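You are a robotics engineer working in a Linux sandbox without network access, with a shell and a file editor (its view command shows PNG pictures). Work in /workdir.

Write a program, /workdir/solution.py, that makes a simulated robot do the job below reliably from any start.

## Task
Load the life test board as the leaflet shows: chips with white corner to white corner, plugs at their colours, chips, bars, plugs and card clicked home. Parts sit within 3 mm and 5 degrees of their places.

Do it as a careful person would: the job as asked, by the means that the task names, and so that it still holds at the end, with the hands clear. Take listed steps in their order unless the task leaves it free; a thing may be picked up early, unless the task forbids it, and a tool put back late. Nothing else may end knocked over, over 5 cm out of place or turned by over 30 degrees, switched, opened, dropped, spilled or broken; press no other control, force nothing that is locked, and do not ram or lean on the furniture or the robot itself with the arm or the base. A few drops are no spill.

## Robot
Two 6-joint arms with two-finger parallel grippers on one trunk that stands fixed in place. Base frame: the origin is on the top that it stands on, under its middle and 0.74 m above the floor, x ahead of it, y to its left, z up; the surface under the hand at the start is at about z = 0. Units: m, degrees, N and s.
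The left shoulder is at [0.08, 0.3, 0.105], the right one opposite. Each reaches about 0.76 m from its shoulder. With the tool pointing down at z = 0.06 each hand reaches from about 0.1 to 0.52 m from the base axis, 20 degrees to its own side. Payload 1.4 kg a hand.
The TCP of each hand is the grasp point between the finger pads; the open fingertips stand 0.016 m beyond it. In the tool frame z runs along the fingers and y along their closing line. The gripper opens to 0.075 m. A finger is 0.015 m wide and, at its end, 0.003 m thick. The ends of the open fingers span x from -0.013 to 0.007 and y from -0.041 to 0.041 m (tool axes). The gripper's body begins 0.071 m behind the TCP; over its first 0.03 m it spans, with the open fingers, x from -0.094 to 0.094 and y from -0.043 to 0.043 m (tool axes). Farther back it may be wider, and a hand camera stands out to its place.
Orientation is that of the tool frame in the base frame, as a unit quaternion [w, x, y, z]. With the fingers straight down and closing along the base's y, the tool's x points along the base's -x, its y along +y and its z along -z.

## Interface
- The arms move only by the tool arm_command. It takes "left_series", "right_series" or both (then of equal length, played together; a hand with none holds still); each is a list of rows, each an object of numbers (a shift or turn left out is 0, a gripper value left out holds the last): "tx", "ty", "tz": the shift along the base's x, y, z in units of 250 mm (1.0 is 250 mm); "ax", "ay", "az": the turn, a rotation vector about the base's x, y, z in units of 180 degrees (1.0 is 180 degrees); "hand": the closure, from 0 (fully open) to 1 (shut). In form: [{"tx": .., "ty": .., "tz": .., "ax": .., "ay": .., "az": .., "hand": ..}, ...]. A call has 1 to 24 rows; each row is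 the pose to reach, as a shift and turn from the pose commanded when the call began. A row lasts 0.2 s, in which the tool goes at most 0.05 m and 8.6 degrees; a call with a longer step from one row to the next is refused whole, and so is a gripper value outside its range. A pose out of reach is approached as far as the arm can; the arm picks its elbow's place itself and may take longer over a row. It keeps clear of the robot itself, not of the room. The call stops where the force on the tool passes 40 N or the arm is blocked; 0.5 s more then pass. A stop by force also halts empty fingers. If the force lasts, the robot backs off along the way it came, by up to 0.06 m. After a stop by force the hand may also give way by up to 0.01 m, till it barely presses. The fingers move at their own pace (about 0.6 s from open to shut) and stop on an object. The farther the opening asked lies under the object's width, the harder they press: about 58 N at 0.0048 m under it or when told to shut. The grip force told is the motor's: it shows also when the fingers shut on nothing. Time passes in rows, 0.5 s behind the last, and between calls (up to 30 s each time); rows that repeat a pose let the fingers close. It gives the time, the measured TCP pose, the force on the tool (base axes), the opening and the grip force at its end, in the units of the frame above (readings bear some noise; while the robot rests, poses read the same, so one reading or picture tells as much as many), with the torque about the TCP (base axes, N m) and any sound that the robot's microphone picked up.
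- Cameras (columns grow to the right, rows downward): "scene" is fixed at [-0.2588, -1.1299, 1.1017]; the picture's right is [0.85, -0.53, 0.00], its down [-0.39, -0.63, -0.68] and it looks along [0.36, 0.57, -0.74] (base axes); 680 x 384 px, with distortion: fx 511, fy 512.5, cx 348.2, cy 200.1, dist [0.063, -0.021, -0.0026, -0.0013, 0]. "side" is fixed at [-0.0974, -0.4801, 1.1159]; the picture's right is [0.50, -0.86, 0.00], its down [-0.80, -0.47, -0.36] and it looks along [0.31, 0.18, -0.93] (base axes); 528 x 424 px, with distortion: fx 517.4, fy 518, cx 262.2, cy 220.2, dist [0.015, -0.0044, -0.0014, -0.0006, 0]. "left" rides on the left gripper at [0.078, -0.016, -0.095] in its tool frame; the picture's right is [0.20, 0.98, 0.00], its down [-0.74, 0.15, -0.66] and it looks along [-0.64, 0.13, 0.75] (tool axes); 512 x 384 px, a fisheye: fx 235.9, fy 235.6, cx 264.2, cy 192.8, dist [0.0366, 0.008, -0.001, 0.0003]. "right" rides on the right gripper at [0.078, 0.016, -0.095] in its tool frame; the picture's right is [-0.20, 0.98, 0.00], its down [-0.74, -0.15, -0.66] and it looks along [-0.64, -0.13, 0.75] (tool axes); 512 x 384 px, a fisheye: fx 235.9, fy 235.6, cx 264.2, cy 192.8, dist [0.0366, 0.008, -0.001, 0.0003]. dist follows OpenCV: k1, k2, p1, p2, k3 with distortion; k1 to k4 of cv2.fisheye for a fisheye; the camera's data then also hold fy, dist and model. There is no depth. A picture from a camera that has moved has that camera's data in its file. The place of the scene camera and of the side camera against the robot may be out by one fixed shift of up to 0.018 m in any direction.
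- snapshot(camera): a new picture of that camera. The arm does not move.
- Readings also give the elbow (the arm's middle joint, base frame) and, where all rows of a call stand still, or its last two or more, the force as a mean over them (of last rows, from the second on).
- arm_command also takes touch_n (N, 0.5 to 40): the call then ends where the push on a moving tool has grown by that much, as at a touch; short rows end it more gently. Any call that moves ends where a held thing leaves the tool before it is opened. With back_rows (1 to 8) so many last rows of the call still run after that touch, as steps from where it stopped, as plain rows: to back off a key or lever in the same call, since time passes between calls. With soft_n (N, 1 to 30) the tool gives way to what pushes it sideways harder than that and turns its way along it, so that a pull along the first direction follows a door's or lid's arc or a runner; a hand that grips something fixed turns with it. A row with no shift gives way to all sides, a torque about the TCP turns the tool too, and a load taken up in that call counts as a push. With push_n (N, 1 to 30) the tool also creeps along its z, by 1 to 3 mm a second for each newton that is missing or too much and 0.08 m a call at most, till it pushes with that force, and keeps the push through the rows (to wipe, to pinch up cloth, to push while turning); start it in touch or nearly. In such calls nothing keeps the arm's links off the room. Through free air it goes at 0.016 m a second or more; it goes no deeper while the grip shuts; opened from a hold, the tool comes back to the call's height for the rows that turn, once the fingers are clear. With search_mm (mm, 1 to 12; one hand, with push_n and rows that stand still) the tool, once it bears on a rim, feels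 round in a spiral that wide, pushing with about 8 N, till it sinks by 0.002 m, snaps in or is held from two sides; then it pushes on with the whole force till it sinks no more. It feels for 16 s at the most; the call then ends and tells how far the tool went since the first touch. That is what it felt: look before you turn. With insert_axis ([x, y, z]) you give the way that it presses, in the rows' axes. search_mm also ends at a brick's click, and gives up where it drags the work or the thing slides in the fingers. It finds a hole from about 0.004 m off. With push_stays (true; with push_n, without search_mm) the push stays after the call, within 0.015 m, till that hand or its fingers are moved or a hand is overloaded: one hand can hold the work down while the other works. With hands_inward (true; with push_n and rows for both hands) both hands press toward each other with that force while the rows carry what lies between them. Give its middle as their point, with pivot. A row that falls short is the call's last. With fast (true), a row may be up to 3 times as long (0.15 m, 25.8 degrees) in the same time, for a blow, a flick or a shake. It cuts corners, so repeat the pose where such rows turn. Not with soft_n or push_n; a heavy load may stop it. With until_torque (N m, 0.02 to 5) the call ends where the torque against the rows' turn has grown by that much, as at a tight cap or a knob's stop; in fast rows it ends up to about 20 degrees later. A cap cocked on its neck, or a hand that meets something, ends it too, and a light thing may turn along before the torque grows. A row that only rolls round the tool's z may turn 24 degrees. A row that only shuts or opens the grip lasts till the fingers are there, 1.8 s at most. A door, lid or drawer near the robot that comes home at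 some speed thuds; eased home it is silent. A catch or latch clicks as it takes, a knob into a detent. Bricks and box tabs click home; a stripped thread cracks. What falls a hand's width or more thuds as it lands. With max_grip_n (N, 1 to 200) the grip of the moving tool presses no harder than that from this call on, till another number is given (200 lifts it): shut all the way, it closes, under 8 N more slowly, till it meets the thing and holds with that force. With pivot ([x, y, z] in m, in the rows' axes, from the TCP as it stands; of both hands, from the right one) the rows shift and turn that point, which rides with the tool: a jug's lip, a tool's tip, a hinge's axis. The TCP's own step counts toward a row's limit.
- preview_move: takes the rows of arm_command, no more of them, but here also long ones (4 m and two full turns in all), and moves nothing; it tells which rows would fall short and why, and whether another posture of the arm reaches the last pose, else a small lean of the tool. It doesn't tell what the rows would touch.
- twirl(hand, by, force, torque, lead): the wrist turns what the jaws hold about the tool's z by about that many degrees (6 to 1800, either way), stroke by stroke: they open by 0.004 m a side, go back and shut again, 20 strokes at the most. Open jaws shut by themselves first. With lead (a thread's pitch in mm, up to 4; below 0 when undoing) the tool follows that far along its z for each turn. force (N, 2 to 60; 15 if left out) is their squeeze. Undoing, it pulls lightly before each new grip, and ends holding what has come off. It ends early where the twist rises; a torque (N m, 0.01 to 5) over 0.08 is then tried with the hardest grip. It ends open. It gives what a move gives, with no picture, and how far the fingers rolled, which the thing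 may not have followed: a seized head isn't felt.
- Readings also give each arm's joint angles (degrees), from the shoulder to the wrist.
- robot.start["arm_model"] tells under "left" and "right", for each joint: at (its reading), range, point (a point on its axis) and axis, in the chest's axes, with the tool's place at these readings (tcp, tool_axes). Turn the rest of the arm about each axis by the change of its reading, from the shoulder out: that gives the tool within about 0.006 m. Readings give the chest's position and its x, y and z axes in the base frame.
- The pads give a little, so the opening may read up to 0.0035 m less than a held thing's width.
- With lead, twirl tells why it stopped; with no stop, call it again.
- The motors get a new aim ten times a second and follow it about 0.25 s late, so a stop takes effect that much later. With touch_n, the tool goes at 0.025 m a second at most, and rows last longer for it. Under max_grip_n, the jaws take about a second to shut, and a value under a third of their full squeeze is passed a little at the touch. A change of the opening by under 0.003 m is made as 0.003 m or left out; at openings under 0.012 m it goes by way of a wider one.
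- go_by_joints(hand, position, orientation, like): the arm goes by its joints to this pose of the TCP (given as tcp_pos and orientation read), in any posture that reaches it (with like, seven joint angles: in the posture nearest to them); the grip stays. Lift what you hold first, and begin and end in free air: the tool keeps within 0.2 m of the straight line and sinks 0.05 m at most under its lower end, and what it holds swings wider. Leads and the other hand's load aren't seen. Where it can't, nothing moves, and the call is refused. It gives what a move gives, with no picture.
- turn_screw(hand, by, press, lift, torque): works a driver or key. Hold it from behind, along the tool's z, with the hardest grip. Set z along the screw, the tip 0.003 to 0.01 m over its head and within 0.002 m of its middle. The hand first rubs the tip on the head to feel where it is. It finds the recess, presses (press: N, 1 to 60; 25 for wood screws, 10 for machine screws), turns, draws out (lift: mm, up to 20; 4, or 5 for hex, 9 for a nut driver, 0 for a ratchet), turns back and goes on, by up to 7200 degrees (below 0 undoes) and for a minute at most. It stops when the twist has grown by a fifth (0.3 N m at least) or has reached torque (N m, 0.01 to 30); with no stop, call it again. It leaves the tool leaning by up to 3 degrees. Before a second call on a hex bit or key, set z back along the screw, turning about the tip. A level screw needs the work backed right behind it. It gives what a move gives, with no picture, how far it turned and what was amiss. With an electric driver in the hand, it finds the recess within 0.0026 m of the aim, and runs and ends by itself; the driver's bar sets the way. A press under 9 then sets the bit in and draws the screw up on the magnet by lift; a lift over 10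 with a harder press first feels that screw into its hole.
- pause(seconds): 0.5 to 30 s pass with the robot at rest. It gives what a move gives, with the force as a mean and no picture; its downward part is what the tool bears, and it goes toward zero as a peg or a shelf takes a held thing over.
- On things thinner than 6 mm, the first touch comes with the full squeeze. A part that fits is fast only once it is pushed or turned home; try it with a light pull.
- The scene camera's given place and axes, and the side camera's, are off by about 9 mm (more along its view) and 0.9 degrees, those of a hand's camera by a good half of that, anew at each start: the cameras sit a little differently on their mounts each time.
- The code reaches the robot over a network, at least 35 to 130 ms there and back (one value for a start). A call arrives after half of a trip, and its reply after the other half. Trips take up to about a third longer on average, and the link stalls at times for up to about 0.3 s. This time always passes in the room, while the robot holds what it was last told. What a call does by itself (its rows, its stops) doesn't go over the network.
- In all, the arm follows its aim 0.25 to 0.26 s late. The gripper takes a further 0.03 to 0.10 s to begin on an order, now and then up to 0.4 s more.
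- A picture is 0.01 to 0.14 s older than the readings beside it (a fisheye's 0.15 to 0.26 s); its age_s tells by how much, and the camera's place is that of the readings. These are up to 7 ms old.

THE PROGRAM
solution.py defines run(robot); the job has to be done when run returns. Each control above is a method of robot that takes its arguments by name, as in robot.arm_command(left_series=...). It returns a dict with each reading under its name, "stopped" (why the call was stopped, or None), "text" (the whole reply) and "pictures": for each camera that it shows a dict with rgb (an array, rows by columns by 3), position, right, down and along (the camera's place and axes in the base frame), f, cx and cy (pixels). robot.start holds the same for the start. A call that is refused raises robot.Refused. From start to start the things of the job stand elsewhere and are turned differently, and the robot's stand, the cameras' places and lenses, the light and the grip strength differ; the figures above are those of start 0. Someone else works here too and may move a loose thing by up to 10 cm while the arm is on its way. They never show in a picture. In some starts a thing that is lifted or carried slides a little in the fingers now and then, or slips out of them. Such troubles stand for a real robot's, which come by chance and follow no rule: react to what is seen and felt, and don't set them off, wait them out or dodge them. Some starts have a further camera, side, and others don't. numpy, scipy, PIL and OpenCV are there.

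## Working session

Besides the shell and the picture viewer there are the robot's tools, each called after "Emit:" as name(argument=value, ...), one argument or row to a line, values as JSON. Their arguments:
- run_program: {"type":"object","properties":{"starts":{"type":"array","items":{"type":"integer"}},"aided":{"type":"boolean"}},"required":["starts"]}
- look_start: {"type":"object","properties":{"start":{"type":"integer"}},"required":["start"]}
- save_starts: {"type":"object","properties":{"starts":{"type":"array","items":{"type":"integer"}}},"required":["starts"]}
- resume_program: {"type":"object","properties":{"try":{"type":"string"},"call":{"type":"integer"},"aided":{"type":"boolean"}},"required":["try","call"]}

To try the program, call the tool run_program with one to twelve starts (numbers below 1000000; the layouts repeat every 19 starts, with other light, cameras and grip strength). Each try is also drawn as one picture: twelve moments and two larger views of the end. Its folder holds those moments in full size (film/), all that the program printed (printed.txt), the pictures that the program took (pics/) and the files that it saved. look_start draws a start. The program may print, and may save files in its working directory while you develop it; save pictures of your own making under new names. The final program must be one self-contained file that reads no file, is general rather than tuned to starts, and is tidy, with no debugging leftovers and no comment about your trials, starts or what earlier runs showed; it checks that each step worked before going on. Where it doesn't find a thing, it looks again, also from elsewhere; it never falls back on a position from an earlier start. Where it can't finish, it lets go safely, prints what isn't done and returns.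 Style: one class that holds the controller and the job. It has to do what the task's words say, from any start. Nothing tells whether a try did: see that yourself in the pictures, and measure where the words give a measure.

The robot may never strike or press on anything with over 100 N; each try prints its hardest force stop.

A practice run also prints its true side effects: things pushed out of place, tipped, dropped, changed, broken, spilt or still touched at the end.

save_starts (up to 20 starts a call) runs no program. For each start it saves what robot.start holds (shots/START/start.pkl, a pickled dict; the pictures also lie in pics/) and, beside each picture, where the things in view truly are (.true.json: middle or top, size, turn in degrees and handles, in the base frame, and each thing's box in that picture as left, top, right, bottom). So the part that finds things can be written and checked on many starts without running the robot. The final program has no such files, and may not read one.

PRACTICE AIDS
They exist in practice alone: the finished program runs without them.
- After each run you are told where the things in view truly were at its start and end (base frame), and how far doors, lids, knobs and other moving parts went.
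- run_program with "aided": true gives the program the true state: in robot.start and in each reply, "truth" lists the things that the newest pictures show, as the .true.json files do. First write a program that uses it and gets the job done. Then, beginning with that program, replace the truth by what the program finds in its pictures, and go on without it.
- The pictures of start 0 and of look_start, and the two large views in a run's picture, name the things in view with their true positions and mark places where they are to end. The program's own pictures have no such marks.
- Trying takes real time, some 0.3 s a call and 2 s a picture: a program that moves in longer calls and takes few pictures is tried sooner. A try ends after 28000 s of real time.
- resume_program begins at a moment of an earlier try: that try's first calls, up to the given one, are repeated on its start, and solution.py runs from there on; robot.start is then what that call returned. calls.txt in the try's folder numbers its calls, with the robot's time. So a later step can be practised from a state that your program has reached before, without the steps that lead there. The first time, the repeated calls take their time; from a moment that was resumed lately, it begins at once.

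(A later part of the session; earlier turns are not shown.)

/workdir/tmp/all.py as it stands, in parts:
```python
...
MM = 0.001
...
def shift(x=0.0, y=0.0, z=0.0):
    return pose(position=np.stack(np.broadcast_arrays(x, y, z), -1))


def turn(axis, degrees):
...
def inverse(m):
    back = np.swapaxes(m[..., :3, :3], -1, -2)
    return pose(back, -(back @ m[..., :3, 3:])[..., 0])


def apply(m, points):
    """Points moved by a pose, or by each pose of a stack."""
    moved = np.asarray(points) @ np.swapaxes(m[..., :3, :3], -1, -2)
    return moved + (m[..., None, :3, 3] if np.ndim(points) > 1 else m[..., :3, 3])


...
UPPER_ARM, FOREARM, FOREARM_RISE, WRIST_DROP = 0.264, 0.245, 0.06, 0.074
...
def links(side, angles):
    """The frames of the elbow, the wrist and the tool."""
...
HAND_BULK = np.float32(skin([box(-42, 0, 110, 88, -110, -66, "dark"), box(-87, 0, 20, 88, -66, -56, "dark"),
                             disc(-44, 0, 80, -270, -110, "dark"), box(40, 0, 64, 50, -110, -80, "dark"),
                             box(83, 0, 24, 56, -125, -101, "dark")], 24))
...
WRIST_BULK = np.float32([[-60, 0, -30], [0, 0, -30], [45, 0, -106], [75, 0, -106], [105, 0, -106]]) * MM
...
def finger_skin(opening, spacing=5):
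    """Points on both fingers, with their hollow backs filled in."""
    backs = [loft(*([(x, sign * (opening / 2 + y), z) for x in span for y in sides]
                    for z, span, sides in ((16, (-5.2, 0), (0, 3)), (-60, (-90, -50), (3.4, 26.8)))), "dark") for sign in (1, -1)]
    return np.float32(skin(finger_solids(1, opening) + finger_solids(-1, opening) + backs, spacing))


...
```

```bash
cd /workdir && cat src/p_job.py src/z_run.py; cat dev/trace.py dev/ed.py
```

```text
    # ------------------------------------------------------------ handling

    def refind(self, view, part, seen=None):
        """Corrects a loose part's place by a close picture. Gives its pose as seen, and how far it was out."""
        kind, place = part.kind, part.place if seen is None else seen
        fits = [fit_resting(view, kind, part.place, place), refit(view, part, place)]
        fits[0].score += 0.06
        fits[1].score += 0.03
        fits += [find_part(view, kind, blob, kind.rests) for blob in blobs(view, kind)
                 if seen is None and np.linalg.norm(blob.spot - middle_of(part)) < 0.03]
        found = max(filter(None, fits), key=lambda found: found.score)
        if found.score < DOUBTFUL:
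            self.forget(part)
            self.take_stock([view], kind)
            raise Trouble("the part isn't where it was")
        moves = np.linalg.norm(apply(found.seen @ kind.twins, kind.skin) - apply(place, kind.skin), axis=-1).max(1)
        part.place, part.score = found.place @ kind.twins[moves.argmin()], found.score
        return found.seen @ kind.twins[moves.argmin()], moves.min()

    def forget(self, part):
        self.parts = [other for other in self.parts if other is not part]

    def mind_neighbours(self, view, part):
        """Corrects the places of the things round a part by a close picture."""
        for other in self.parts:
            if other.seat is None and 0 < np.linalg.norm(middle_of(other) - middle_of(part)) < 0.12:
                found = refit(view, other, other.place)
                other.place = found.place if found.score > SURE else other.place
        self.map_ground(view, strays=True)

    def fit_held(self, view, others=()):
        """Measures how the part lies in the fingers. Once that has been gauged by touch, only a clear slide counts."""
        arm, part = view.arm, view.arm.held
        closing = np.abs(part.grip[:3, 1]) > 0.7
        sigma = spread(np.where(closing, 0.5, 2), np.where(closing, 1.5, 1))
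        found = fit(view, part.kind.shape, part.sight, sigma, others, prior=part.first_sight)
        if found.matched < 0.55:
            x, z, angle = combinations(*[np.linspace(-1, 1, 7)] * 3)
            places = inverse(part.grip @ shift(0.012 * x, 0, 0.012 * z) @ turn("y", 24 * angle) @ arm.mount)
            scores = paint_evidence(view, surface_spots(view, part.kind.shape, part.sight, view.blockers), places)
            fits = [fit(view, part.kind.shape, place, 3 * sigma, others) for place in places[np.argsort(-scores)[:5]]]
            slid = max(fits, key=lambda other: other.matched * other.count)
            if slid.matched * slid.count > 1.3 * found.matched * found.count:
                found, part.first_sight = slid, slid.place
        if found.matched < 0.3:
            raise Trouble("the part doesn't lie in the fingers as it should")
        distance, angle = apart(part.sight, found.place)
        if not part.gauged or distance > 0.005 or angle > 7:
            part.sight, part.grip, part.gauged = found.place, inverse(arm.mount @ found.place), False

    def pick(self, part, move):
        arm, planned, seen = move.arm, part.place, part.place
        for _ in range(3):
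            self.go_to(arm, seen @ move.start, 0.035, move.opening)
            view, aimed = self.look(arm), seen
            seen = self.refind(view, part)[0]
            self.mind_neighbours(view, part)
            cost = work_costs(arm, (part.place @ move.start)[None], move.opening - 4, self.maps(arm, part), 0, -15 * MM)
            if apart(planned, part.place)[1] > 30 or np.isinf(cost):
                raise Trouble("the part needs another grip")
            if apart(aimed, seen)[0] < 0.015:
                break
        self.lower(arm, seen @ move.start, 26, 18)
        seen, moved = self.refind(self.look(arm), part, seen)
        if moved > 0.008:
            raise Trouble("the part has moved")
        self.lower(arm, seen @ move.start, 11, 5)
        self.glide(arm, seen @ move.start, 0.005, free=False)
        arm.source = self.tool(arm)
        self.set_fingers(arm, 0)
        if not -5 < self.opening(arm) - move.width < 3:
            self.set_fingers(arm, move.opening)
            raise Trouble("the fingers didn't close on the part")
        arm.held, part.width, part.failures, part.gauged = part, move.width, 0, False
        part.grip = move.grip @ from_twist(to_twist(inverse(seen @ move.start) @ arm.source) * (1, 0, 1, 0, 1, 0))
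        part.first_sight = part.sight = inverse(part.grip @ arm.mount)
        self.rise(arm)
        self.fit_held(self.look(arm))

    def release(self, arm, gap):
        part, arm.held = arm.held, None
        self.set_fingers(arm, part.width + gap)

    def put_down(self, arm, place):
        part = arm.held
        self.go_to(arm, place @ part.grip, 0.025)
        self.fit_held(self.look(arm))
        self.lower(arm, place @ part.grip, 14, 6)
        self.settle(arm, place @ part.grip)
        part.place = place
        self.release(arm, PICK_GAP)
        self.rise(arm)

    def see_board(self, arm):
        """A new picture, and the board's pose in its camera's frame."""
        view = self.look(arm)
        for rough in (False, True):
            board = self.sight_board(view, rough)
            if board is not None:
                if np.linalg.norm((board - self.board)[:3, 3]) > 0.003:
                    board = inverse(view.place) @ board
                    self.calibrate([view])
                    return view, board
                return view, inverse(view.place) @ board
        raise Trouble("the board isn't seen")

    def over_seat(self, arm, seat):
        """Where a picture shows the seat, and the held part's pose in the seat's frame."""
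        view, board = self.see_board(arm)
        self.fit_held(view, [(BOARD, board)] + self.loaded(board))
        return view.place @ board @ seat, inverse(hold_on(arm.held) @ arm.mount @ board @ seat)

    def touch_down(self, arm, seat, aside):
        """Lines the held part up over its seat's mouth and sets it down lightly; then as `over_seat`."""
        kind = arm.held.kind
        goal = self.over_seat(arm, seat)[0] @ shift(z=kind.mouth) @ aside @ hold_on(arm.held)
        self.lower(arm, goal, 5.5, 3)
        self.glide(arm, shift(z=-kind.dip) @ goal, 0.002, free=False)
        return self.over_seat(arm, seat)

    def gauge(self, arm, seat):
        """Measures the held part's distance from the camera, which a picture tells poorly, by setting it on the rim."""
        part = arm.held
        offset = self.touch_down(arm, seat, shift(0.0035, 0.0035))[1]
        camera = (offset @ hold_on(part) @ arm.mount)[2, 3]
        scale = (camera - part.kind.mouth) / (camera - offset[2, 3])
        if abs(scale - 1) < 0.05 and 0.002 < np.abs(offset[:2, 3]).max() < 0.008:
            part.grip, part.gauged = inverse(arm.mount @ pose(part.sight[:3, :3], part.sight[:3, 3] * scale)), True

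    def enter(self, arm, seat):
        """Lets the held part into its guides, and gives the seat as seen.

        While the part lands on their rim, it is tried anew at the likeliest of the offsets that haven't been ruled out.
        """
        part, kind = arm.held, arm.held.kind
        mouth, part.gauged = shift(z=kind.mouth), False
        self.go_to(arm, self.board @ seat @ mouth @ hold_on(part), max(0.022, POST_TOP * MM + 0.01 - (seat @ mouth)[2, 3]))
        goal = self.over_seat(arm, seat)[0] @ mouth @ hold_on(part)
        self.lower(arm, goal, max(15, (self.tool(arm) - goal)[2, 3] / MM - 8), 9)
        levers = np.array([1, 1, 0, 0, 0, np.abs(kind.skin[:, :2]).max()])
        offsets = np.stack(combinations(*[np.linspace(-3, 3, 25) * MM] * 2, 0, 0, 0, np.linspace(-2, 2, 9) * DEG), -1)
        odds, lag = np.exp(-0.5 * ((offsets / spread(1, 0.8)) ** 2).sum(1)), np.zeros(6)
        for _ in range(16):
            if kind.posts or part.gauged:
                wanted = offsets[odds.argmax()]
                goal, offset = self.touch_down(arm, seat, from_twist(wanted + lag))
                if foot_height(kind, offset) < kind.mouth - 2 * MM if kind.posts else (
                        part.gauged and offset[2, 3] < kind.mouth - 1.4 * MM):
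                    return goal
                odds *= 1 - 0.75 * np.exp(-0.5 * (((offsets - to_twist(offset)) * levers / (0.55 * MM)) ** 2).sum(1))
                lag[:2] = np.clip(lag[:2] + 0.5 * (wanted[:2] - offset[:2, 3]), -0.003, 0.003)
            else:
                self.gauge(arm, seat)
            self.rise(arm, 0.009)
        part.failures += 1
        raise Trouble("the part doesn't enter its seat")

    def press(self, arm, part, point):
        """Pushes down through a point, harder and harder till the part is heard to click."""
        tool = self.tool(arm)
        for force in (10, 18, 25, 31, 36):
            if not part.fast:
                self.push(arm, tool, point, force)
        self.push(arm, tool, point, 0)

    def insert(self, arm, seat, lean):
        part, kind = arm.held, arm.held.kind
        self.work, part.fast, part.lean = part, False, lean
        goal = self.enter(arm, seat)
        if not kind.entry:
            self.glide(arm, goal @ shift(z=-0.002) @ hold_on(part), 0.004, free=False)
            if kind.clicks:
                self.press(arm, part, self.over_seat(arm, seat)[0][:3, 3])
            if not part.fast and (kind is CARD or kind.posts and foot_height(kind, self.over_seat(arm, seat)[1]) > 4 * MM):
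                self.rise(arm, kind.mouth + 0.01)
                raise Trouble("the part jams in its guides")
        part.seat, part.place, part.failures = seat, self.board @ seat, 0
        self.release(arm, RELEASE_GAP)
        self.rise(arm)

    def check_seated(self, arm, part):
        """Where a new picture shows a part's seat. A part that doesn't sit there, or never clicks, is loose again."""
        kind, (view, board) = part.kind, self.see_board(arm)
        others = [(BOARD, board)] + [(other.kind.shape, board @ other.seat) for other in self.parts
                                     if other.seat is not None and other is not part]
        found = fit(view, kind.shape, board @ part.seat, spread((1.5, 1.5, 2), 3), others)
        offset = inverse(board @ part.seat) @ found.place
        height, lean = (0.01, 9) if kind.name.endswith("plug") else (0.005, 3.5)
        if found.matched < 0.45 or foot_height(kind, offset) > height or apart(np.eye(4), offset)[1] > lean or part.failures > 1:
            part.place, part.seat = levelled(kind, part.place @ shift(z=kind.mouth), part.place @ offset), None
            raise Trouble("the part doesn't sit in its seat")
        return view.place @ board @ part.seat

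    def make_fast(self, part):
        """Checks a part that has been let go in its seat and, if it is to click, presses it with the shut fingers."""
        if not part.kind.clicks:
            self.check_seated(self.last_arm, part)
            part.fast = True
            return
        top = shift(z=part.kind.skin[:, 2].max())
        yaw, pitch = combinations(np.arange(0, 360, 15), np.arange(-35, 36, 7))
        tips = top @ turn("z", yaw) @ turn("y", 180 - pitch) @ shift(-MM, 0, -0.016)
        tools = shift(z=0.006) @ part.place @ tips
        costs = self.prices(part, [self.maps(arm) for arm in self.arms], tools, 6)
        costs += [apart(self.tool(arm), tools)[1] / 200 + (arm is not self.last_arm) for arm in self.arms]
        if np.isinf(costs.min()):
            raise Trouble("no way to press the part")
        side, index = np.unravel_index(costs.argmin(), costs.shape)
        arm, tip, self.work = self.arms[side], tips[index], part
        self.go_to(arm, part.place @ tip, 0.035, 0)
        goal = self.check_seated(arm, part)
        self.lower(arm, goal @ tip, 18, 8)
        self.glide(arm, goal @ tip, 0.003, free=False)
        self.press(arm, part, (goal @ top)[:3, 3])
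        self.rise(arm)
        if not part.fast:
            part.failures += 1
            raise Trouble("the part doesn't click")

    # ------------------------------------------------------------ the job

    def holder(self):
        return next((arm for arm in self.arms if arm.held), None)

    def missing(self, kind):
        """How many seats of a kind lack a part that sits fast."""
        return len(self.free_seats(kind)) + len(self.unfastened(kind))

    def unfastened(self, kind):
        return [part for part in self.parts if part.kind is kind and part.seat is not None and not part.fast]

    def step(self, kind):
        """Takes a part of a kind one step further: off the table, to where it can be regripped, to its seat or home."""
        arm, self.work = self.holder(), None
        for part in self.unfastened(kind):
            return self.make_fast(part)
        for part in [arm.held] if arm else self.loose(kind):
            move = self.plan(part)
            if np.isfinite(move.price):
                self.last_arm = move.arm
                if not arm:
                    return self.pick(part, move)
                return self.put_down(arm, move.place) if move.seat is None else self.insert(arm, move.seat, move.lean)
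        if arm:
            return self.put_down(arm, arm.held.place)
        self.survey((0.24, 0.19)[self.setbacks % 2])
        self.setbacks += 1

    def recover(self):
        """Draws the hands up after trouble, and forgets a part that has left the fingers."""
        self.setbacks += 1
        for arm in self.arms:
            part = arm.held
            if part:
                part.failures += 1
                if self.opening(arm) < part.width - 6:
                    arm.held = None
                    self.forget(part)
            if self.tool(arm)[2, 3] < 0.09:
                with suppress(Trouble):
                    self.rise(arm, 0.025)

    def load(self, kind):
        """Fills the seats of a kind, and tells whether that worked."""
        for left in range(self.missing(kind), 0, -1):
            self.setbacks = 0
            for _ in range(30):
                if self.missing(kind) < left or self.setbacks > 8:
                    break
                try:
                    self.step(kind)
                except (Trouble, self.robot.Refused):
                    self.recover()
            if self.missing(kind) >= left:
                return False
        return True

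    def withdraw(self):
        """Lets go of whatever is held where it is safe, and takes the hands away."""
        for arm in self.arms:
            if arm.held:
                with suppress(Trouble):
                    self.put_down(arm, arm.held.place)
        for arm in self.arms:
            with suppress(Trouble):
                self.park(arm)

    def do_job(self):
        self.first_look()
        self.survey()
        all(self.load(kind) for kind in KINDS)
        self.withdraw()
        for kind in KINDS:
            if self.missing(kind):
                print(f"Not done: {self.missing(kind)} x {kind.name}")


def run(robot):
    BoardLoader(robot).do_job()
import pickle,time,traceback,sys,functools
np.set_printoptions(precision=2,suppress=True,linewidth=200,legacy='1.25')
LOG=open('trace.txt','a',buffering=1);CALLS=[]
def say(*a): print(re.sub(' +',' ',' '.join(map(str,a))).replace('[ ','[').replace(' ]',']'),file=LOG)
class Rec:
    def __init__(s,r): s.r=r;s.start=r.start;s.Refused=r.Refused;s.n=0;s.t=0;s.f=open('calls.pkl','wb');pickle.dump(dict(r.start),s.f)
    def __getattr__(s,name):
        def call(**k):
            s.n+=1
            try: o=getattr(s.r,name)(**k)
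            except s.Refused as e: say('  REFUSED',name,e);pickle.dump((name,k,str(e)),s.f);raise
            pickle.dump((name,k,o),s.f);s.f.flush();s.t=o.get('t',s.t)
            extra={x:y for x,y in o.items() if not x.startswith(('left_','right_','chest')) and 'joints allow' not in x and x not in('t','text','pictures','truth','stops so far') and y}
            if extra and name!='preview_move': say(f'  #{s.n} {name}',extra)
            return o
        return call
def tw(m): t=to_twist(m);return np.r_[t[:3]/MM,t[3:]/DEG].round(1)
def wrap(name,after):
    f=getattr(BoardLoader,name)
    def g(self,*a,**k):
        o=f(self,*a,**k);m=after(self,o,*a,**k)
        if m is not None: say(f'#{self.robot.n} t{self.robot.t:.0f} {name}',m)
        return o
    setattr(BoardLoader,name,g)
def where(p): return f"({p[0,3]*1000:.0f},{p[1,3]*1000:.0f},{p[2,3]*1000:.0f},y{np.arctan2(p[1,0],p[0,0])/DEG:.0f})"
def tilt(T): return round(np.arccos(np.clip(-T[2,2],-1,1))/DEG)
wrap('survey',lambda J,o,*a,**k:f"board {where(J.board)} leaflet {where(J.leaflet)} "+' '.join(f"{p.kind.name[:3]}{where(p.place)}{p.score:.2f}" for p in J.parts)+f"\n labels {J.labels.ravel()} terms {J.arms[0].terms} {J.arms[1].terms}")
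wrap('plan',lambda J,m,p:f"{p.kind.name} {where(p.place)} price {m.price:.1f} {m.arm.side} "+('held' if m.arm.held else f"skew{apart(m.start,m.grip)[1]:.0f} open{m.opening:.0f}")+f" w{m.width} tilt {tilt(p.place@m.grip)}>{tilt(m.place@m.grip)} to {where(m.place)} {'seat' if m.seat is not None else 'spot'}")
wrap('refind',lambda J,o,v,p,s=0:f"moved {o[1]/MM:.1f} {where(o[0])} dz{(o[0]-p.place)[2,3]/MM:.1f} {p.score:.2f}")
wrap('fit_held',lambda J,o,v,*a:f"{tw(inverse(v.arm.held.first_sight)@v.arm.held.sight)} w{J.opening(v.arm):.1f} m{LAST[0].matched:.2f}")
wrap('over_seat',lambda J,o,a,s:f"{tw(o[1])} m{LAST[0].matched:.2f}")
wrap('touch_down',lambda J,o,a,s,d:f"{a.held.kind.name[:8]} {'RIM' if d[0,3]==0.0035 else tw(d)[[0,1,5]]} {tw(o[1]@shift(z=-a.held.kind.mouth))}")
wrap('allowed',lambda J,o,a,t,w:f"{o} {a.side} own {self_room(a,motors_for(a,t[None])[0])[0]/MM:.0f} {motors_for(a,t)[0].round()}")
wrap('check_seated',lambda J,o,a,p:f"{p.kind.name} {tw(inverse(o)@J.tool(a)@a.mount@LAST[0].place)} m{LAST[0].matched:.2f}")
import pickle,zlib,io
def _ids(): return {id(k):i for i,k in enumerate(KINDS)}
def dump_state(J):
    f=io.BytesIO();p=pickle.Pickler(f);ids=_ids();p.persistent_id=lambda o:ids.get(id(o))
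    d={k:v for k,v in J.__dict__.items() if k not in('robot',)}
    d['reading']={k:v for k,v in d['reading'].items() if k!='pictures'}
    p.dump(d);return zlib.compress(f.getvalue(),1)
STATES=open('states.pkl','wb')
for _n in('plan','travel','make_fast'):
    def _mk(f):
        def g(self,*a,**k):
            self.args=a;pickle.dump((self.robot.n,dump_state(self)),STATES);STATES.flush();return f(self,*a,**k)
        return g
    setattr(BoardLoader,_n,_mk(getattr(BoardLoader,_n)))
wrap('push',lambda J,o,a,t,p,f:f"{f}N off {((J.tool(a)-t)[:3,3]/MM).round(1)} F {J.reading[a.side+'_wrist_force']}")
wrap('glide',lambda J,o,a,g,*r,free=True:f"{'free' if free else 'touch'} off {((J.tool(a)-g)[:3,3]/MM).round(1)} rot {tw(inverse(g)@J.tool(a))[3:]} F {J.reading[a.side+'_wrist_force']}")
_rec=BoardLoader.recover
def recover(self):
    e=sys.exc_info();say(f'#{self.robot.n} TROUBLE',repr(e[1])[:200],'<',' '.join(f.name for f in traceback.extract_tb(e[2]) if f.name!='g'));_rec(self)
BoardLoader.recover=recover
LAST=[None];_fit=fit
def fit(*a,**k):
    LAST[0]=_fit(*a,**k);return LAST[0]
def run(robot):
    J=BoardLoader(Rec(robot))
    try: J.do_job()
    except Exception: say('CRASH',traceback.format_exc()[-700:].replace('\n','|'));print('CRASH')
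    say('END cpu',round(time.process_time()),'MB',__import__('resource').getrusage(0).ru_maxrss>>10,'missing',[J.missing(k) for k in KINDS])
SKIP=[]
_load=BoardLoader.load
BoardLoader.load=lambda J,k: True if k.name in SKIP else (_load(J,k) or bool(SKIP))
def sub(p,*pairs):
    p='/workdir/src/'+[f for f in __import__('os').listdir('/workdir/src') if f.startswith(p)][0]
    s=open(p).read()
    for a,b in zip(pairs[::2],pairs[1::2]):
        assert s.count(a)==1,(p,a,s.count(a))
        s=s.replace(a,b)
    open(p,'w').write(s)
def between(p,a,b,new):
    p='/workdir/src/'+[f for f in __import__('os').listdir('/workdir/src') if f.startswith(p)][0]
    s=open(p).read();i=s.index(a);j=s.index(b,i) if b else len(s)
    open(p,'w').write(s[:i]+new+s[j:])
```

```bash
cd /workdir && cat tmp/p5.py; echo ------; cat tmp/p3.py; echo -----; cat tmp/t15.py; echo -----; cat pre.py dev/state.py; echo ----; cat sum.py tr.sh; ls runs shots; df -h . | tail -1
```

```text
sys=__import__('sys');exec(open('tmp/p3.py').read())
E=[]
for name,L in S.items():
    for op,q,why,k in L:
        el,wr,T=links('right',q);ua=inverse(el@turn('y',90-q[2])@shift(0,0,-UPPER_ARM))
        E.append(Record(name=name+why,q=q,op=op,f=apply(T,finger_skin(op,8))/MM,b=apply(T,HAND_BULK)/MM,uf=apply(ua@T,finger_skin(op,8))/MM,ub=apply(ua@T,HAND_BULK)/MM))
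def sd(d): return np.linalg.norm(d.clip(0),axis=-1)+d.max(-1).clip(None,0)
def parts(p,e):
    P=np.r_[e.f,e.b];sh=np.r_[np.zeros(len(e.f)),np.full(len(e.b),p[9])];U=np.r_[e.uf,e.ub]
    foot=sd(np.c_[abs(P[:,0]-60)-p[0],abs(abs(P[:,1])-300)-p[1],P[:,2]-p[2]])-12+sh
    up=np.sqrt((U[:,0]-p[3]).clip(0)**2+U[:,1]**2+(U[:,2]-p[4]).clip(None,0)**2)-p[5]+sh
    mast=sd(np.c_[np.hypot(P[:,0],P[:,1])-p[6],P[:,2]-p[7]])-12+sh
    oth=sd(np.c_[np.hypot(P[:,0]-60,P[:,1]-300)-p[8],P[:,2]-140])+sh
    return np.array([x.min() for x in (foot,up,mast,oth)])
r=least_squares(lambda p:[parts(p,e).min() for e in E],[36,100,48,0,0,40,36,60,35,0],loss='soft_l1',f_scale=2,diff_step=None,x_scale=10,max_nfev=25)
print(r.x.round(1));R=np.array([parts(r.x,e) for e in E]);N=np.array([e.name for e in E])
for n in set(N):
    for k in range(4):
        v=R[(N==n)&(R.argmin(1)==k)].min(1) if ((N==n)&(R.argmin(1)==k)).any() else []
        if len(v): print(n,k,len(v),np.percentile(v,[0,5,25,50,75,95,100]).round())
print([ (e.op,e.q.round().astype(int).tolist(),round(x.min())) for e,x in zip(E,R) if x.min()>14][:14])
------
exec(open('pre.py').read())
from collections import Counter
D=pickle.load(open('runs/029_start88/probe.pkl','rb'));S={};cnt=Counter();FREE_={}
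for name,op,aims,la,text in D:
    m=re.search(r'\(row (\d+): (.*?);',text)
    if not m: cnt[name,'none']+=1;FREE_.setdefault(name,[]).append((op,aims[-1]));continue
    k=int(m[1])-1;cnt[name,'early' if k<8 else m[2][-12:]]+=1
    if k>=8 and 'meet' in m[2]: S.setdefault(name,[]).append((op,(aims[k-1]+aims[k])/2,m[2][-4:],k))
LA=la
if len(sys.argv)>1:
  print(sorted(cnt.items()))
  for name,L in S.items():
    for why in set(l[2] for l in L): print(name,why,np.bincount([l[3]-8 for l in L if l[2]==why]))
-----
exec(open("dev/off.py").read())
K={k.name:k for k in KINDS}
BO={5:(.36,.276,45),6:(.24,-.05,-90),12:(.24,-.05,-90),10:(.24,-.2,-90),13:(.24,-.2,-90),11:(.2,.2,-90),14:(.2,.2,-90),15:(.2,.2,-90)}
LF={5:(.218,.593,24),12:(.523,.053,-89),13:(.538,-.077,-92)}
BoardLoader.allowed=lambda J,a,t,w: self_room(a,motors_for(a,t[None])[0])[0]>-0.003
def world(s,dx=0,dy=0):
    S=pickle.load(open(f'shots/{s}/start.pkl','rb'));J=BoardLoader(Fake(S));D=shift(dx,dy)
    x,y,a=BO.get(s,(.24,-.35,-90));J.board=D@shift(x,y)@turn('z',a)
    J.ground[:]=FREE;J.labels=np.eye(3)[::-1];pts=[]
    if s in LF: J.leaflet=D@shift(*LF[s][:2])@turn('z',LF[s][2])
    for t in truth(s):
        P=D@shift(*t['centre'][:2])@turn('z',t['yaw'])
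        if 'leaf' in t['name']: J.leaflet=P;continue
        pts.append(t['centre'])
        if t['name'] in NAME:
            k=K[NAME[t['name']]];rest=k.rests[0] if 'plug' not in k.name else k.rests[0] if t['tilt'] else k.rests[2]
            J.parts.append(Record(kind=k,place=P@rest,seat=None))
        else:
            g=paint_cells(np.zeros(MAP_SIZE,np.uint8),apply(P,box(0,0,*np.array(t['size'][:2])*1000,0,1,'dark').corners),1);J.ground[g>0]=HOLDER
    J.work_area=np.r_[pts,apply(J.board,BOARD.corners),list(SHOULDERS.values())]
    for a in J.arms:
        a.parking=lookout(a,(92 if a.side=='left' else -92) if not(s==5 and a.side=='left') else 28,.35 if not(s==5 and a.side=='left') else .19)
    return J
def tilt(T): return round(np.arccos(np.clip(-T[2,2],-1,1))/DEG)
def simulate(J):
    out=[]
    for k in KINDS:
        for p in [p for p in J.parts if p.kind is k]:
            txt=k.name[:2]+':'
            for step in range(5):
                m=J.plan(p)
                if not np.isfinite(m.price): txt+='FAIL(%.0f,%.0f)'%tuple(p.place[:2,3]/MM);break
                txt+=f"{m.arm.side[0].upper()}{tilt(p.place@m.grip)}{'s' if apart(m.start,m.grip)[1]>5 else ''}>{tilt(m.place@m.grip)}"+(f"({m.price:.0f})" if step==0 else '')
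                if step==0: first=m.price
                p.place=m.place
                if m.seat is not None: p.seat=m.seat;break
            if 'FAIL' in txt or first>(30 if 'plug' in k.name else 12): out.append(txt)
    return ' '.join(out)
if __name__=='__main__':
  for s in map(int,sys.argv[1:]):
    J=world(s);t0=time.time()
    print(s,len(J.parts),simulate(J),flush=True)
-----
import sys,glob,pickle,time,json; sys.path.insert(0,'/workdir')
_src=''.join(open(_f).read() for _f in sorted(glob.glob('/workdir/src/[a-z]_*.py')))
open('/workdir/tmp/all.py','w').write(_src)
exec(compile(_src,'/workdir/tmp/all.py','exec'))
from mont import mont
np.set_printoptions(precision=3,suppress=True,linewidth=170,legacy='1.25')
camT=camera_place
PCOL=dict(table=(150,130,90),green=(0,160,0),metal=(160,190,190),brown=(130,60,20),blue=(0,60,255),dark=(0,0,0),white=(255,255,255),red=(255,0,0),yellow=(255,255,0),orange=(255,130,0),purple=(200,0,200),paper=(200,200,160))
def paintimg(v):
    C=np.array([PCOL[n] for n in PAINTS],float)
    return (np.einsum("khw,kc->hwc",v.shares/255,C)+(1-v.shares.sum(0)/255).clip(0)[...,None]*np.array([0,255,255])).astype(np.uint8)[:,:,::-1]
def draw(v,items,sc=2,im=None,others=()):
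    if im is None: im=cv2.resize((255*(v.rgb[:,:,::-1]/255)**.8).astype(np.uint8),None,fx=sc,fy=sc,interpolation=cv2.INTER_CUBIC)
    for k,(b,pl) in enumerate(items):
        e=visible_edges(v,b,pl,[x for j,x in enumerate(items) if j!=k]+list(others))
        for u,l in zip(project(v,apply(pl,b.points[e.index])),e.lone):
            cv2.circle(im,tuple(int(t) for t in np.round(((u+.5)*sc-.5)*16)),14,(255,0,255) if l else (255,255,0),-1,cv2.LINE_AA,4)
    return im
_mv=make_view
def make_view(picture,place):
    v=_mv(picture,place);v.rgb=picture['rgb'].astype(np.float32);return v
import pickle,zlib,io
def _ids(): return {id(k):i for i,k in enumerate(KINDS)}
def dump_state(J):
    f=io.BytesIO();p=pickle.Pickler(f);ids=_ids();p.persistent_id=lambda o:ids.get(id(o))
    d={k:v for k,v in J.__dict__.items() if k not in('robot',)}
    d['reading']={k:v for k,v in d['reading'].items() if k!='pictures'}
    p.dump(d);return zlib.compress(f.getvalue(),1)
def load_state(run,n):
    f=open(f'/workdir/runs/{run}/states.pkl','rb');best=None
    try:
        while 1:
            k,b=pickle.load(f)
            if k<=n: best=(k,b)
    except EOFError: pass
    u=pickle.Unpickler(io.BytesIO(zlib.decompress(best[1])));u.persistent_load=lambda i:KINDS[i]
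    J=BoardLoader.__new__(BoardLoader);J.__dict__.update(u.load());J.n=best[0];return J
sys.path.insert(0,'/workdir/dev')
from calls import calls
_C={}
def view_at(run,n,J=None):
    if run not in _C: _C.clear();_C[run]=calls(run)
    C=_C[run];J=J or load_state(run,n)
    while C[n][0]!='snapshot': n-=1
    J.reading=C[n-1][2];side=C[n][1]['camera'];arm=J.arms[side=='right']
    return J,arm,J.view_of(C[n][2]['pictures'][side],arm)
def tw(m): t=to_twist(m);return np.r_[t[:3]/MM,t[3:]/DEG].round(1)
def crop(im,uv,sc,w=70,h=None):
    h=h or w;u,v=(int(t) for t in uv);P=np.pad(im,((h*sc,h*sc),(w*sc,w*sc),(0,0)));return P[v*sc:(v+2*h)*sc,u*sc:(u+2*w)*sc]
----
"""sum.py run...: compact view of traces: plans, pecks, troubles"""
import sys,re
for run in sys.argv[1:]:
    lo,hi=0,99999
    if ':' in run: run,lo,hi=run.split(':');lo,hi=int(lo),int(hi)
    out=[];print('==',run)
    for l in open(f'/workdir/runs/{run}/trace.txt'):
        w=l.split();m=re.match(r' *#(\d+)',l)
        if m and not lo<=int(m[1])<=hi: continue
        if len(w)>3 and w[2]=='plan':
            if ' held ' in l: out.append('>'+('S' if 'seat' in l else 'T')+re.search(r'(left|right)',l)[1][0].upper()+re.search(r'>(\d+)',l)[1] if 'inf' not in l else '>inf')
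            else:
                g=re.search(r'plan (\w+).*?(\(.*?\)) price (\S+) (\w)',l);out.append(f"\n{w[0]} {g[1]}{g[2]} {g[3]}{g[4].upper()}")
        elif len(w)>3 and w[2]=='touch_down':
            v=re.findall(r'\[(.*?)\]',l)[-1].split();out.append(('rim' if 'RIM' in l else 'p')+v[2] if 'RIM' in l or 1 else '')
        elif "'heard'" in l: out.append('*'+re.search(r"'heard': '(.*?)'",l)[1][:30])
        elif 'TROUBLE' in l: out.append(f"[{w[0]} "+re.search(r'\((.*)\)',l)[1][1:45].strip('\'"')+' <'+w[-1]+']')
        elif len(w)>3 and w[2]=='survey': out.append(f'\n{w[0]} survey')
        elif "'stopped'" in l or 'out of reach' in l: out.append('{'+l.strip()[:6]+re.sub(r".*?(row \d+: |'stopped': )",'',l.strip())[:45]+'}')
        elif l.startswith(('END','CRASH','  REFUSED',' REFUSED')): out.append('\n'+l.strip()[-500:])
    print(' '.join(out).strip())
#!/bin/bash
# tr.sh run [from] [to] [exclude regex]
awk -F'[# ]' -v a=${2:-0} -v b=${3:-99999} '{n=($2==""?$3:$2)+0} n==0||(n>=a&&n<=b)' runs/$1/trace.txt | grep -vE "${4:-glide|fit_held|refind|over_seat|push|labels|allowed|snap|touch_down|check_seated| held }" | cut -c1-${W:-150}
runs:
002_start6
003_start12
004_start12
005_start12
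005_start31
005_start50
006_start12
007_start12
008_start12
008_start31
009_start19
009_start20
009_start21
009_start22
009_start23
009_start24
009_start25
009_start26
009_start27
009_start28
010_start44
010_start63
010_start69
010_start82
011_start12
012_start19
013_start12
014_start19
014_start25
015_start12
016_start19
016_start25
016_start29
016_start30
017_start19
017_start20
017_start21
018_start19
018_start20
018_start22
019_start38
019_start41
019_start43
019_start45
019_start48
019_start49
020_start45
021_start49
022_start49
023_start49
024_start49
025_start101
025_start76
025_start77
025_start78
025_start79
025_start81
025_start86
025_start87
025_start88
025_start89
025_start90
025_start91
026_start81
026_start86
026_start87
026_start88
026_start90
026_start91
027_start87
028_start87
029_start88

shots:
0
1
10
11
12
13
14
15
16
17
18
2
3
4
5
6
7
8
9
/dev/vda        252G  1.8G   80G   3% /
```

```bash
cd /workdir && cat dev/probe6.py; cat tmp/w4.py; ls dev tmp
```

```text
import pickle
def run(robot):
    J=BoardLoader(robot);J.first_look();L,R=J.arms;D=[];rng=np.random.default_rng(1)
    def gap(q,op,name):
        el,wr,T=links('right',q);P=apply(T,np.r_[HAND_BULK,finger_skin(op,12)])
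        if name=='mast': return (np.linalg.norm(P[...,:2],axis=-1)-np.where(P[...,2]<.07,.05,.03)).min(1)
        side='right' if name=='own' else 'left';c=SHOULDERS[side]
        d=np.hypot((np.linalg.norm(P[...,:2]-c[:2],axis=-1)-.045).clip(0),(P[...,2]-.1).clip(0))
        if name!='own': el=np.broadcast_to(links('left',L.aim)[0],el.shape)
        a=unit(el[:,:3,3]-c)[:,None];s=((P-c)*a).sum(-1,keepdims=True).clip(0,.264)
        return np.minimum(d,np.linalg.norm(P-c-s*a,axis=-1)-(.06 if name=='own' else .04)).min(1)
    J.send(R,[lookout(R,10,0.22)]);J.send(L,[lookout(L,124,0.19)]);J.send(L,[lookout(L,124,.35)])
    for op in (6,28,50,72):
        J.set_fingers(R,op)
        for name,count in (('own',130),('other',60),('mast',70)):
            n=0
            while n<count:
                c={'own':SHOULDERS['right'],'other':SHOULDERS['left'],'mast':np.zeros(3)}[name]
                b={'own':rng.uniform(-90,90),'other':rng.uniform(-110,0),'mast':rng.uniform(-135,50)}[name]*DEG
                r=np.arange(.26,.02,-.004);z=rng.uniform(.012,.05) if rng.random()<.6 else rng.uniform(.05,.14)
                T=pose(position=np.c_[c[0]+r*np.cos(b),c[1]+r*np.sin(b),0*r+z])@turn('z',rng.uniform(0,360))@turn('y',180-rng.uniform(-50,50))
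                if apply(T[0],HAND_BULK)[:,2].min()<.003: continue
                q,sp=angles_for('right',T);sp=np.minimum(sp,np.minimum(q-JOINT_RANGE[0],JOINT_RANGE[1]-q).min(-1))
                k=np.argmax(gap(q,op,name)<=0.0005)
                if k<9 or k+8>len(r) or sp[k-9:k+8].min()<1: continue
                q=q[k-9:k+8];pre=lookout(R,q[0,0],0.25,q[0,5]) if name=='own' else lookout(R,min(q[0,0],60),.22,q[0,5])
                aims=np.r_[np.linspace(R.aim,pre,4)[1:],np.linspace(pre,q[0],6)[1:-1],q]
                D.append((name,op,aims,L.aim,robot.preview_move(**J.series(R,aims,op))['text']));n+=1
    pickle.dump(D,open('probe.pkl','wb'))
__name__='x';exec(open('tmp/t15.py').read())
def margins(arm,tools,op,maps,lift=.035):
    motors,spare=motors_for(arm,tools);m2,sp2=motors_for(arm,shift(z=lift)@tools)
    el,wr,_=footing(arm)@np.array(links(arm.side,motors))
    return dict(spare=spare,spH=sp2,own=self_room(arm,motors)/MM,ownH=self_room(arm,m2)/MM,hand=clearance(tools,HAND_BULK,maps.near)/MM,wrist=clearance(wr,WRIST_BULK,maps.wide)/MM,fore=clearance(el,FOREARM_BULK,maps.wide)/MM,
      fing=np.array([clearance(t[None],finger_skin(round(o)),maps.tight)[0] for t,o in zip(tools,op)])/MM),motors
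def fill(J,n):
    for k in KINDS[:n]:
        for p,seat in zip([p for p in J.parts if p.kind is k],k.seats if 'plug' not in k.name else J.free_seats(k)): p.seat=seat;p.place=J.board@seat
def show(J,part,tools,op,widths,lift=.035,top=2,tag=None):
    for arm in J.arms:
        ok=(tools[:,2,2]<-.5)&(motors_for(arm,tools)[1]>-4)
        if not ok.any(): continue
        M,motors=margins(arm,tools[ok],op[ok],J.maps(arm,part),lift)
        worst=np.min([M['spare']*2,M['spH']*2+2,M['own'].clip(None,5)/2+3,M['hand'],M['wrist'],M['fore'],np.where(M['fing']>1,99,M['fing']-5)],0)
        for i in np.argsort(-worst)[:top]: print(' ',arm.side[0],'w%d'%widths[ok][i],'t%d'%tilt(tools[ok][i]),'' if tag is None else tag[ok][i],' '.join(f'{a}{b[i]:.0f}' for a,b in M.items()),motors[i].round().astype(int).tolist())
def park(J,s=124):
    for a in J.arms: a.parking=lookout(a,s if a.side=='left' else -s,.35)
if len(sys.argv)>1:
  for s,n in ((12,3),(10,4),(14,5),(11,5),(15,5)):
    J=world(s);park(J);fill(J,n);part=J.loose(KINDS[n])[0];print(s,part.kind.name,(middle_of(part)/MM).round())
    t,o,pr=pick_poses(part);ok=np.isfinite(pr).ravel()
    show(J,part,t.reshape(-1,4,4)[ok],o.ravel()[ok],np.tile(part.kind.widths,8)[ok],tag=np.repeat([0,0,15,-15,30,-30,45,-45],t.shape[1])[ok])
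  J=world(15);park(J);fill(J,1)
  for kind,extra in ((SINK,[grips(across(16),44,(8,-3),(0,-20,20)),grips(shift(z=.016),52,(8,-3),(-13,13))]),(BAR,[grips(across(7),16,(4,1.5),(0,-26,26,-34,34))])):
    part=J.loose(kind)[0]
    for g,w,_ in extra:
        print(kind.name,w[0]);show(J,part,J.board@kind.seats[0]@g,w+8,w,kind.mouth+.015,3,(apply(g,np.array([.001,0,.016]))/MM).round().astype(int))
    fill(J,2)
dev:
ba.py
calls.py
cam0.py
crop.py
crude.py
e10.py
e11.py
e2.py
e3.py
e4.py
e5.py
e6.py
e7.py
e8.py
e9.py
ed.py
kin.py
lib0.py
models.py
off.py
probe2.py
probe3.py
probe4.py
probe5.py
probe6.py
show.py
state.py
trace.py

tmp:
D.pkl
a.png
a.txt
all.py
arm12.pkl
arm31.pkl
arm50.pkl
b.png
b.txt
bound.pkl
bound2.pkl
c.png
cal19.pkl
cal20.pkl
cal21.pkl
cal22.pkl
cal23.pkl
cal24.pkl
cal25.pkl
cal26.pkl
cal27.pkl
cal28.pkl
e1.py
e2.py
e3.py
e4.py
e5.py
finds19.pkl
finds21.pkl
finds24.pkl
finds25.pkl
fing.py
g19.png
g20.png
g21.png
g22.png
g23.png
g24.png
g25.png
g26.png
g27.png
g28.png
o.png
o1
o1.txt
o2
o2.txt
p1.py
p2.py
p3.py
p4.py
p5.py
pl004.pkl
pl12.pkl
replay.py
sights44.pkl
sights63.pkl
sights69.pkl
sights82.pkl
t.py
t1.py
t10.py
t11.py
t12.py
t13.py
t14.py
t15.py
t16.py
t17.py
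t18.py
t19.py
t2.py
t20.py
t21.py
t22.py
t23.py
t24.py
t25.py
t26.py
t27.py
t28.py
t29.py
t3.py
t30.py
t31.py
t32.py
t33.py
t4.py
t5.py
t6.py
t7.py
t8.py
t9.py
tones.pkl
tr.txt
tr2.txt
u1.py
u2.py
u3.py
u4.py
u5.py
u6.py
u7.py
v.png
v1.py
v2.py
v3.py
v4.py
v5.py
v6.py
v7.py
v8.py
v9.py
w1.py
w2.py
w3.py
w4.py
```

```bash
cd /workdir && cp -r src bak/src_f && python sum.py 026_start81 | cut -c1-900; grep -n "meet\|REFUSED" runs/026_start81/trace.txt | head -20 | cut -c1-420
```

```text
== 026_start81
#65 survey 
#65 chip(249,-41,12,y33) 1.4L >SL1 rim0.1 p-0.3 p-0.1 p0. p-1.7 *snap 
#139 chip(186,-84,12,y34) 2.3L >inf 
#164 chip(186,-84,12,y33) 2.3L >SL0 rim-0.1 p-0.3 p-2.5 *snap 
#219 chip(312,-1,12,y33) 1.8L >SL1 rim0.1 p-2.3 *snap 
#268 heat(77,-143,0,y67) 4.6L {#273 athe arm would meet the robot's body; short by} 
REFUSED go_by_joints it found no way there; nothing moved [#274 a pose is out of reach <send] 
#275 heat(77,-145,0,y66) 6.2L {#277 athe arm would meet the robot's body; short by} [#278 a pose is out of reach <send] 
#279 heat(77,-145,0,y66) 6.1L {#280 athe arm would meet the robot's body; short by} 
REFUSED go_by_joints it found no way there; nothing moved [#281 a pose is out of reach <send] {#282 athe arm would meet the robot's body; short by} 
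REFUSED go_by_joints it found no way there; nothing moved 
#283 heat(77,-145,0,y66) 7.9L {#284 athe arm would meet the robot's body; short by} 
REFUSED go_by_joints it found no way there; nothing moved [#285 a pose is out of reach <send] {#286 athe arm would meet the robot's body; short by} 
REFUSED go_by_joints it found no way there; nothing moved 
#287 heat(77,-145,0,y66) 8.0L {#289 athe arm would meet the robot's body; short by} [#290 a pose is out of reach <send] 
#291 heat(77,-145,0,y66) 9.9L {#293 athe arm would meet the robot's body; short by} [#294 a pose is out of reach <send] 
#295 heat(77,-145,0,y66) 6.7L {#301 athe arm would meet the robot's body; short by} [#302 a pose is out of reach <send] 
#303 heat(79,-147,0,y67) 10.1L {#312 athe arm would meet the robot's body; short by} [#313 a pose is out of reach <send] 
#314 heat(78,-146,0,y67) 10.9L {#320 athe arm would meet the robot's body; short by} 
REFUSED go_by_joints it found no way there; nothing moved [#321 a pose is out of reach <send] 
END cpu 72 MB 589 missing [0, 3, 3, 1, 1, 1, 1]
187: #273 arm_command {'left hand out of reach, approached as far as the arm can': "row 1 (row 1: the arm would meet the robot's body; short by 0.008 m and 1.0 degrees)"}
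188: REFUSED go_by_joints it found no way there; nothing moved
192: #277 arm_command {'left hand out of reach, approached as far as the arm can': "row 17 (row 17: the arm would meet the robot's body; short by 0.003 m and 1.0 degrees)"}
196: #280 arm_command {'left hand out of reach, approached as far as the arm can': "row 4 (row 4: the arm would meet the robot's body; short by 0.017 m and 0.0 degrees)"}
197: REFUSED go_by_joints it found no way there; nothing moved
199: #282 arm_command {'left hand out of reach, approached as far as the arm can': "row 1 (row 1: the arm would meet the robot's body; short by 0.011 m and 1.0 degrees)"}
200: REFUSED go_by_joints it found no way there; nothing moved
202: #284 arm_command {'left hand out of reach, approached as far as the arm can': "row 1 (row 1: the arm would meet the robot's body; short by 0.02 m and 1.0 degrees)"}
203: REFUSED go_by_joints it found no way there; nothing moved
205: #286 arm_command {'left hand out of reach, approached as far as the arm can': "row 1 (row 1: the arm would meet the robot's body; short by 0.014 m and 1.0 degrees)"}
206: REFUSED go_by_joints it found no way there; nothing moved
208: #289 arm_command {'left hand out of reach, approached as far as the arm can': "row 2 (row 2: the arm would meet the robot's body; short by 0.01 m and 1.0 degrees)"}
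212: #293 arm_command {'left hand out of reach, approached as far as the arm can': "row 2 (row 2: the arm would meet the robot's body; short by 0.009 m and 0.0 degrees)"}
218: #301 arm_command {'left hand out of reach, approached as far as the arm can': "row 2 (row 2: the arm would meet the robot's body; short by 0.003 m and 0.0 degrees)"}
226: #312 arm_command {'left hand out of reach, approached as far as the arm can': "row 2 (row 2: the arm would meet the robot's body; short by 0.005 m and 0.0 degrees)"}
232: #320 arm_command {'left hand out of reach, approached as far as the arm can': "row 2 (row 2: the arm would meet the robot's body; short by 0.006 m and 0.0 degrees)"}
233: REFUSED go_by_joints it found no way there; nothing moved
```

```bash
cd /workdir && cat > tmp/p6.py <<'E'
sys=__import__('sys');exec(open('tmp/p3.py').read())
p=[24.8,90.4,51.7,-8.5,-2.3,53,32.6,72,24,6]
def sd(d): return np.linalg.norm(d.clip(0),axis=-1)+d.max(-1).clip(None,0)
def parts(q,op):
    el,wr,T=links('right',q);ua=inverse(el@turn('y',90-q[2])@shift(0,0,-UPPER_ARM))
    H=np.r_[finger_skin(op,8),HAND_BULK];P=apply(T,H)/MM;U=apply(ua@T,H)/MM;sh=np.r_[np.zeros(len(H)-len(HAND_BULK)),np.full(len(HAND_BULK),6)]
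    foot=sd(np.c_[abs(P[:,0]-60)-p[0],abs(abs(P[:,1])-300)-p[1],P[:,2]-p[2]])-12+sh
    up=np.sqrt((U[:,0]-p[3]).clip(0)**2+U[:,1]**2+(U[:,2]-p[4]).clip(None,0)**2)-p[5]+sh
    mast=sd(np.c_[np.hypot(P[:,0],P[:,1])-p[6],P[:,2]-p[7]])-12+sh
    oth=sd(np.c_[np.hypot(P[:,0]-60,P[:,1]-300)-p[8],P[:,2]-140])+sh
    r=np.hypot(P[:,0],P[:,1]);i=r.argmin()
    W=apply(wr,WRIST_BULK)/MM;rw=np.hypot(W[:,0],W[:,1]);j=rw.argmin()
    return np.array([x.min() for x in (foot,up,mast,oth)]),(r[i].round(),P[i].round(),(H[i]/MM).round(),'wr',rw[j].round(),W[j].round())
print(len(HAND_BULK),len(finger_skin(40,12)),len(finger_skin(40,8)))
n=0
for name,L in S.items():
    for op,q,why,k in L:
        x,i=parts(q,op);n+=1
        if x.min()>10: print(name,why,op,q.round().astype(int).tolist(),x.round(),*i)
print(n)
E
python tmp/p6.py | cut -c1-200
```

```text
248 236 528
own body 6 [65, -25, 137, 53, 88, -7] [ 65.  11. 112. 336.] 127.0 [117. -49. 143.] [-97.  44. -56.] wr 181.0 [169. -65. 224.]
own body 28 [-88, -16, 141, 46, 90, 3] [ 36.  12. 333. 646.] 365.0 [  40. -363.  134.] [  95.  -28. -125.] wr 432.0 [  64. -427.  231.]
own body 28 [-66, -27, 141, 44, 87, -7] [ 47.  12. 331. 633.] 363.0 [  95. -350.  137.] [  95.   28. -125.] wr 408.0 [ 102. -395.  246.]
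own body 50 [-87, -13, 140, 47, 89, -5] [ 34.  13. 340. 648.] 374.0 [  25. -373.  134.] [  95.  -28. -125.] wr 442.0 [  66. -437.  228.]
own body 72 [-86, -12, 135, 57, 90, -6] [ 44.  11. 337. 643.] 368.0 [  59. -364.  145.] [  95.    9. -105.] wr 449.0 [  70. -443.  250.]
own body 72 [18, -44, 140, 49, 92, 3] [ 81.  11. 242. 490.] 262.0 [ 104. -241.  345.] [ -28.   38. -270.] wr 305.0 [ 113. -283.  271.]
own body 72 [-80, -30, 141, 45, 86, -8] [ 51.  11. 332. 637.] 363.0 [  80. -355.  140.] [  95.   28. -125.] wr 403.0 [  77. -396.  251.]
own body 72 [-21, -16, 143, 41, 89, -3] [ 49.  14. 296. 590.] 331.0 [ 132. -303.  118.] [  95.   28. -125.] wr 389.0 [ 179. -345.  219.]
own body 72 [38, -25, 143, 41, 91, 1] [ 46.  13. 173. 403.] 217.0 [ 159. -148.   95.] [  7.  59. -60.] wr 275.0 [ 189. -200.  254.]
own body 72 [87, -22, 141, 43, 88, -5] [ 40.  16.  23. 312.] 38.0 [ 24. -30. 127.] [-97.  44. -56.] wr 78.0 [ 78.  -4. 218.]
other body 72 [95, 41, 67, 52, 105, 35] [ 10. 118.  41.  22.] 64.0 [-18.  62. 120.] [  95.  -28. -125.] wr 101.0 [ 24.  98. 236.]
mast body 6 [109, -9, 143, 45, 133, 88] [ 57.  95.  24. 315.] 61.0 [ 18. -58.  85.] [-20.  44. -79.] wr 43.0 [-40. -14. 136.]
mast body 6 [87, -1, 119, 52, 118, 69] [143. 167.  26. 258.] 8.0 [  2.  -8. 318.] [ -28.   38. -270.] wr 80.0 [ 77.  22. 213.]
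mast body 6 [114, -31, 133, 35, 100, 11] [ 88.  66.  35. 312.] 15.0 [ 11.  -9. 241.] [-97. -44. -56.] wr 67.0 [-54. -39. 332.]
mast body 6 [80, -9, 116, 73, 83, 92] [136. 135.  29. 302.] 24.0 [-13. -21. 251.] [  71.   28. -125.] wr 109.0 [106. -28. 246.]
mast body 6 [93, -8, 113, 74, 81, 105] [149. 136.  35. 303.] 9.0 [ -1.  -9. 220.] [  2.  44. -88.] wr 44.0 [ 42.  12. 262.]
mast body 6 [90, -6, 122, 55, 83, -36] [100.  89.  15. 247.] 11.0 [  7.  -8. 145.] [-90.  20. -60.] wr 62.0 [ 62.  -0. 216.]
mast body 6 [101, 42, 84, 74, 132, -63] [ 68. 160.  12. 149.] 51.0 [ 9. 50. 30.] [-97.  44. -66.] wr 58.0 [-10.  57. 199.]
mast body 6 [100, -7, 131, 63, 129, -79] [ 80. 110.  31. 325.] 47.0 [ 15. -45. 129.] [ -97.  -44. -110.] wr 11.0 [  4.  10. 161.]
mast body 28 [100, -7, 130, 65, 103, -57] [ 60.  86.  14. 318.] 32.0 [  7. -31. 141.] [ -97.  -44. -110.] wr 14.0 [  7.  12. 163.]
mast body 28 [105, -12, 132, 61, 96, 96] [ 74. 100.  26. 327.] 56.0 [  7. -56. 136.] [-42.  44. -84.] wr 19.0 [-19.   1. 185.]
mast body 28 [79, -12, 139, 55, 96, 111] [ 48.  78.  15. 302.] 14.0 [  0. -14. 135.] [  95.   28. -125.] wr 119.0 [113. -37. 156.]
mast body 28 [106, -12, 127, 69, 83, 62] [ 71.  87.  45. 327.] 39.0 [  5. -38. 177.] [ -97.   44. -110.] wr 25.0 [-25.  -2. 202.]
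mast body 28 [88, 9, 115, 81, 63, 44] [ 93. 100.  11. 276.] 26.0 [ 17. -20. 109.] [-77.  44. -66.] wr 72.0 [ 71.  -7. 161.]
mast body 28 [103, -10, 135, 60, 96, -54] [ 46.  72.  14. 334.] 46.0 [-13. -44. 139.] [ -97.  -44. -110.] wr 11.0 [-11.  -3. 162.]
mast body 28 [71, -12, 132, 55, 50, 97] [ 93. 117.  22. 293.] 12.0 [  8.  -9. 260.] [  95.   28. -101.] wr 155.0 [146. -52. 192.]
mast body 50 [96, -4, 124, 68, 84, 37] [ 49.  68.  14. 294.] 18.0 [  2. -18. 111.] [-90.  52. -60.] wr 26.0 [ 26.   2. 182.]
mast body 50 [98, -1, 124, 65, 97, -41] [ 63.  81.  13. 280.] 14.0 [ -7. -11. 310.] [ -82.  -16. -270.] wr 18.0 [ 15.   9. 173.]
mast body 50 [120, -14, 120, 67, 107, 69] [ 96. 109.  56. 315.] 34.0 [-21. -26. 187.] [-97.  33. -57.] wr 99.0 [-88. -45. 251.]
mast body 50 [72, -7, 122, 54, 59, 112] [131. 147.  34. 233.] 5.0 [ -0.   5. 270.] [  95.  -28. -101.] wr 154.0 [136. -72. 292.]
mast body 50 [103, -11, 140, 48, 116, 82] [ 51.  94.  11. 300.] 56.0 [  8. -55.  63.] [ -1.  47. -52.] wr 12.0 [-12.   0. 159.]
mast body 72 [101, -14, 117, 63, 88, -8] [124.  66.  44. 275.] 8.0 [  5.  -6. 223.] [-97. -15. -81.] wr 1.0 [ -0.  -1. 280.]
mast body 72 [81, 30, 88, 61, 90, 41] [ 51. 156.  32. 118.] 14.0 [  9.  10. 134.] [  95.    9. -105.] wr 117.0 [112.  32. 240.]
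mast body 72 [83, 0, 108, 75, 85, 71] [122. 132.  18. 249.] 20.0 [ 19.  -4. 185.] [ 13.  44. -66.] wr 99.0 [ 93. -33. 324.]
mast body 72 [95, -2, 141, 49, 111, -69] [ 33.  78.  13. 309.] 43.0 [ -3. -43. 238.] [ -60.  -38. -270.] wr 32.0 [ 31.   5. 103.]
mast body 72 [100, -3, 121, 82, 123, -56] [ 79.  80.  55. 304.] 30.0 [ -7. -29. 263.] [ -60.  -38. -213.] wr 10.0 [  6.   8. 170.]
mast body 72 [87, -2, 104, 75, 108, 79] [139. 143.  49. 255.] 19.0 [  5. -19. 201.] [ 51.  25. -90.] wr 77.0 [ 76.  12. 274.]
mast body 72 [105, -26, 126, 47, 94, 6] [111.  69.  41. 298.] 18.0 [ 17.  -7. 237.] [-97. -22. -60.] wr 20.0 [-18. -10. 327.]
677
```

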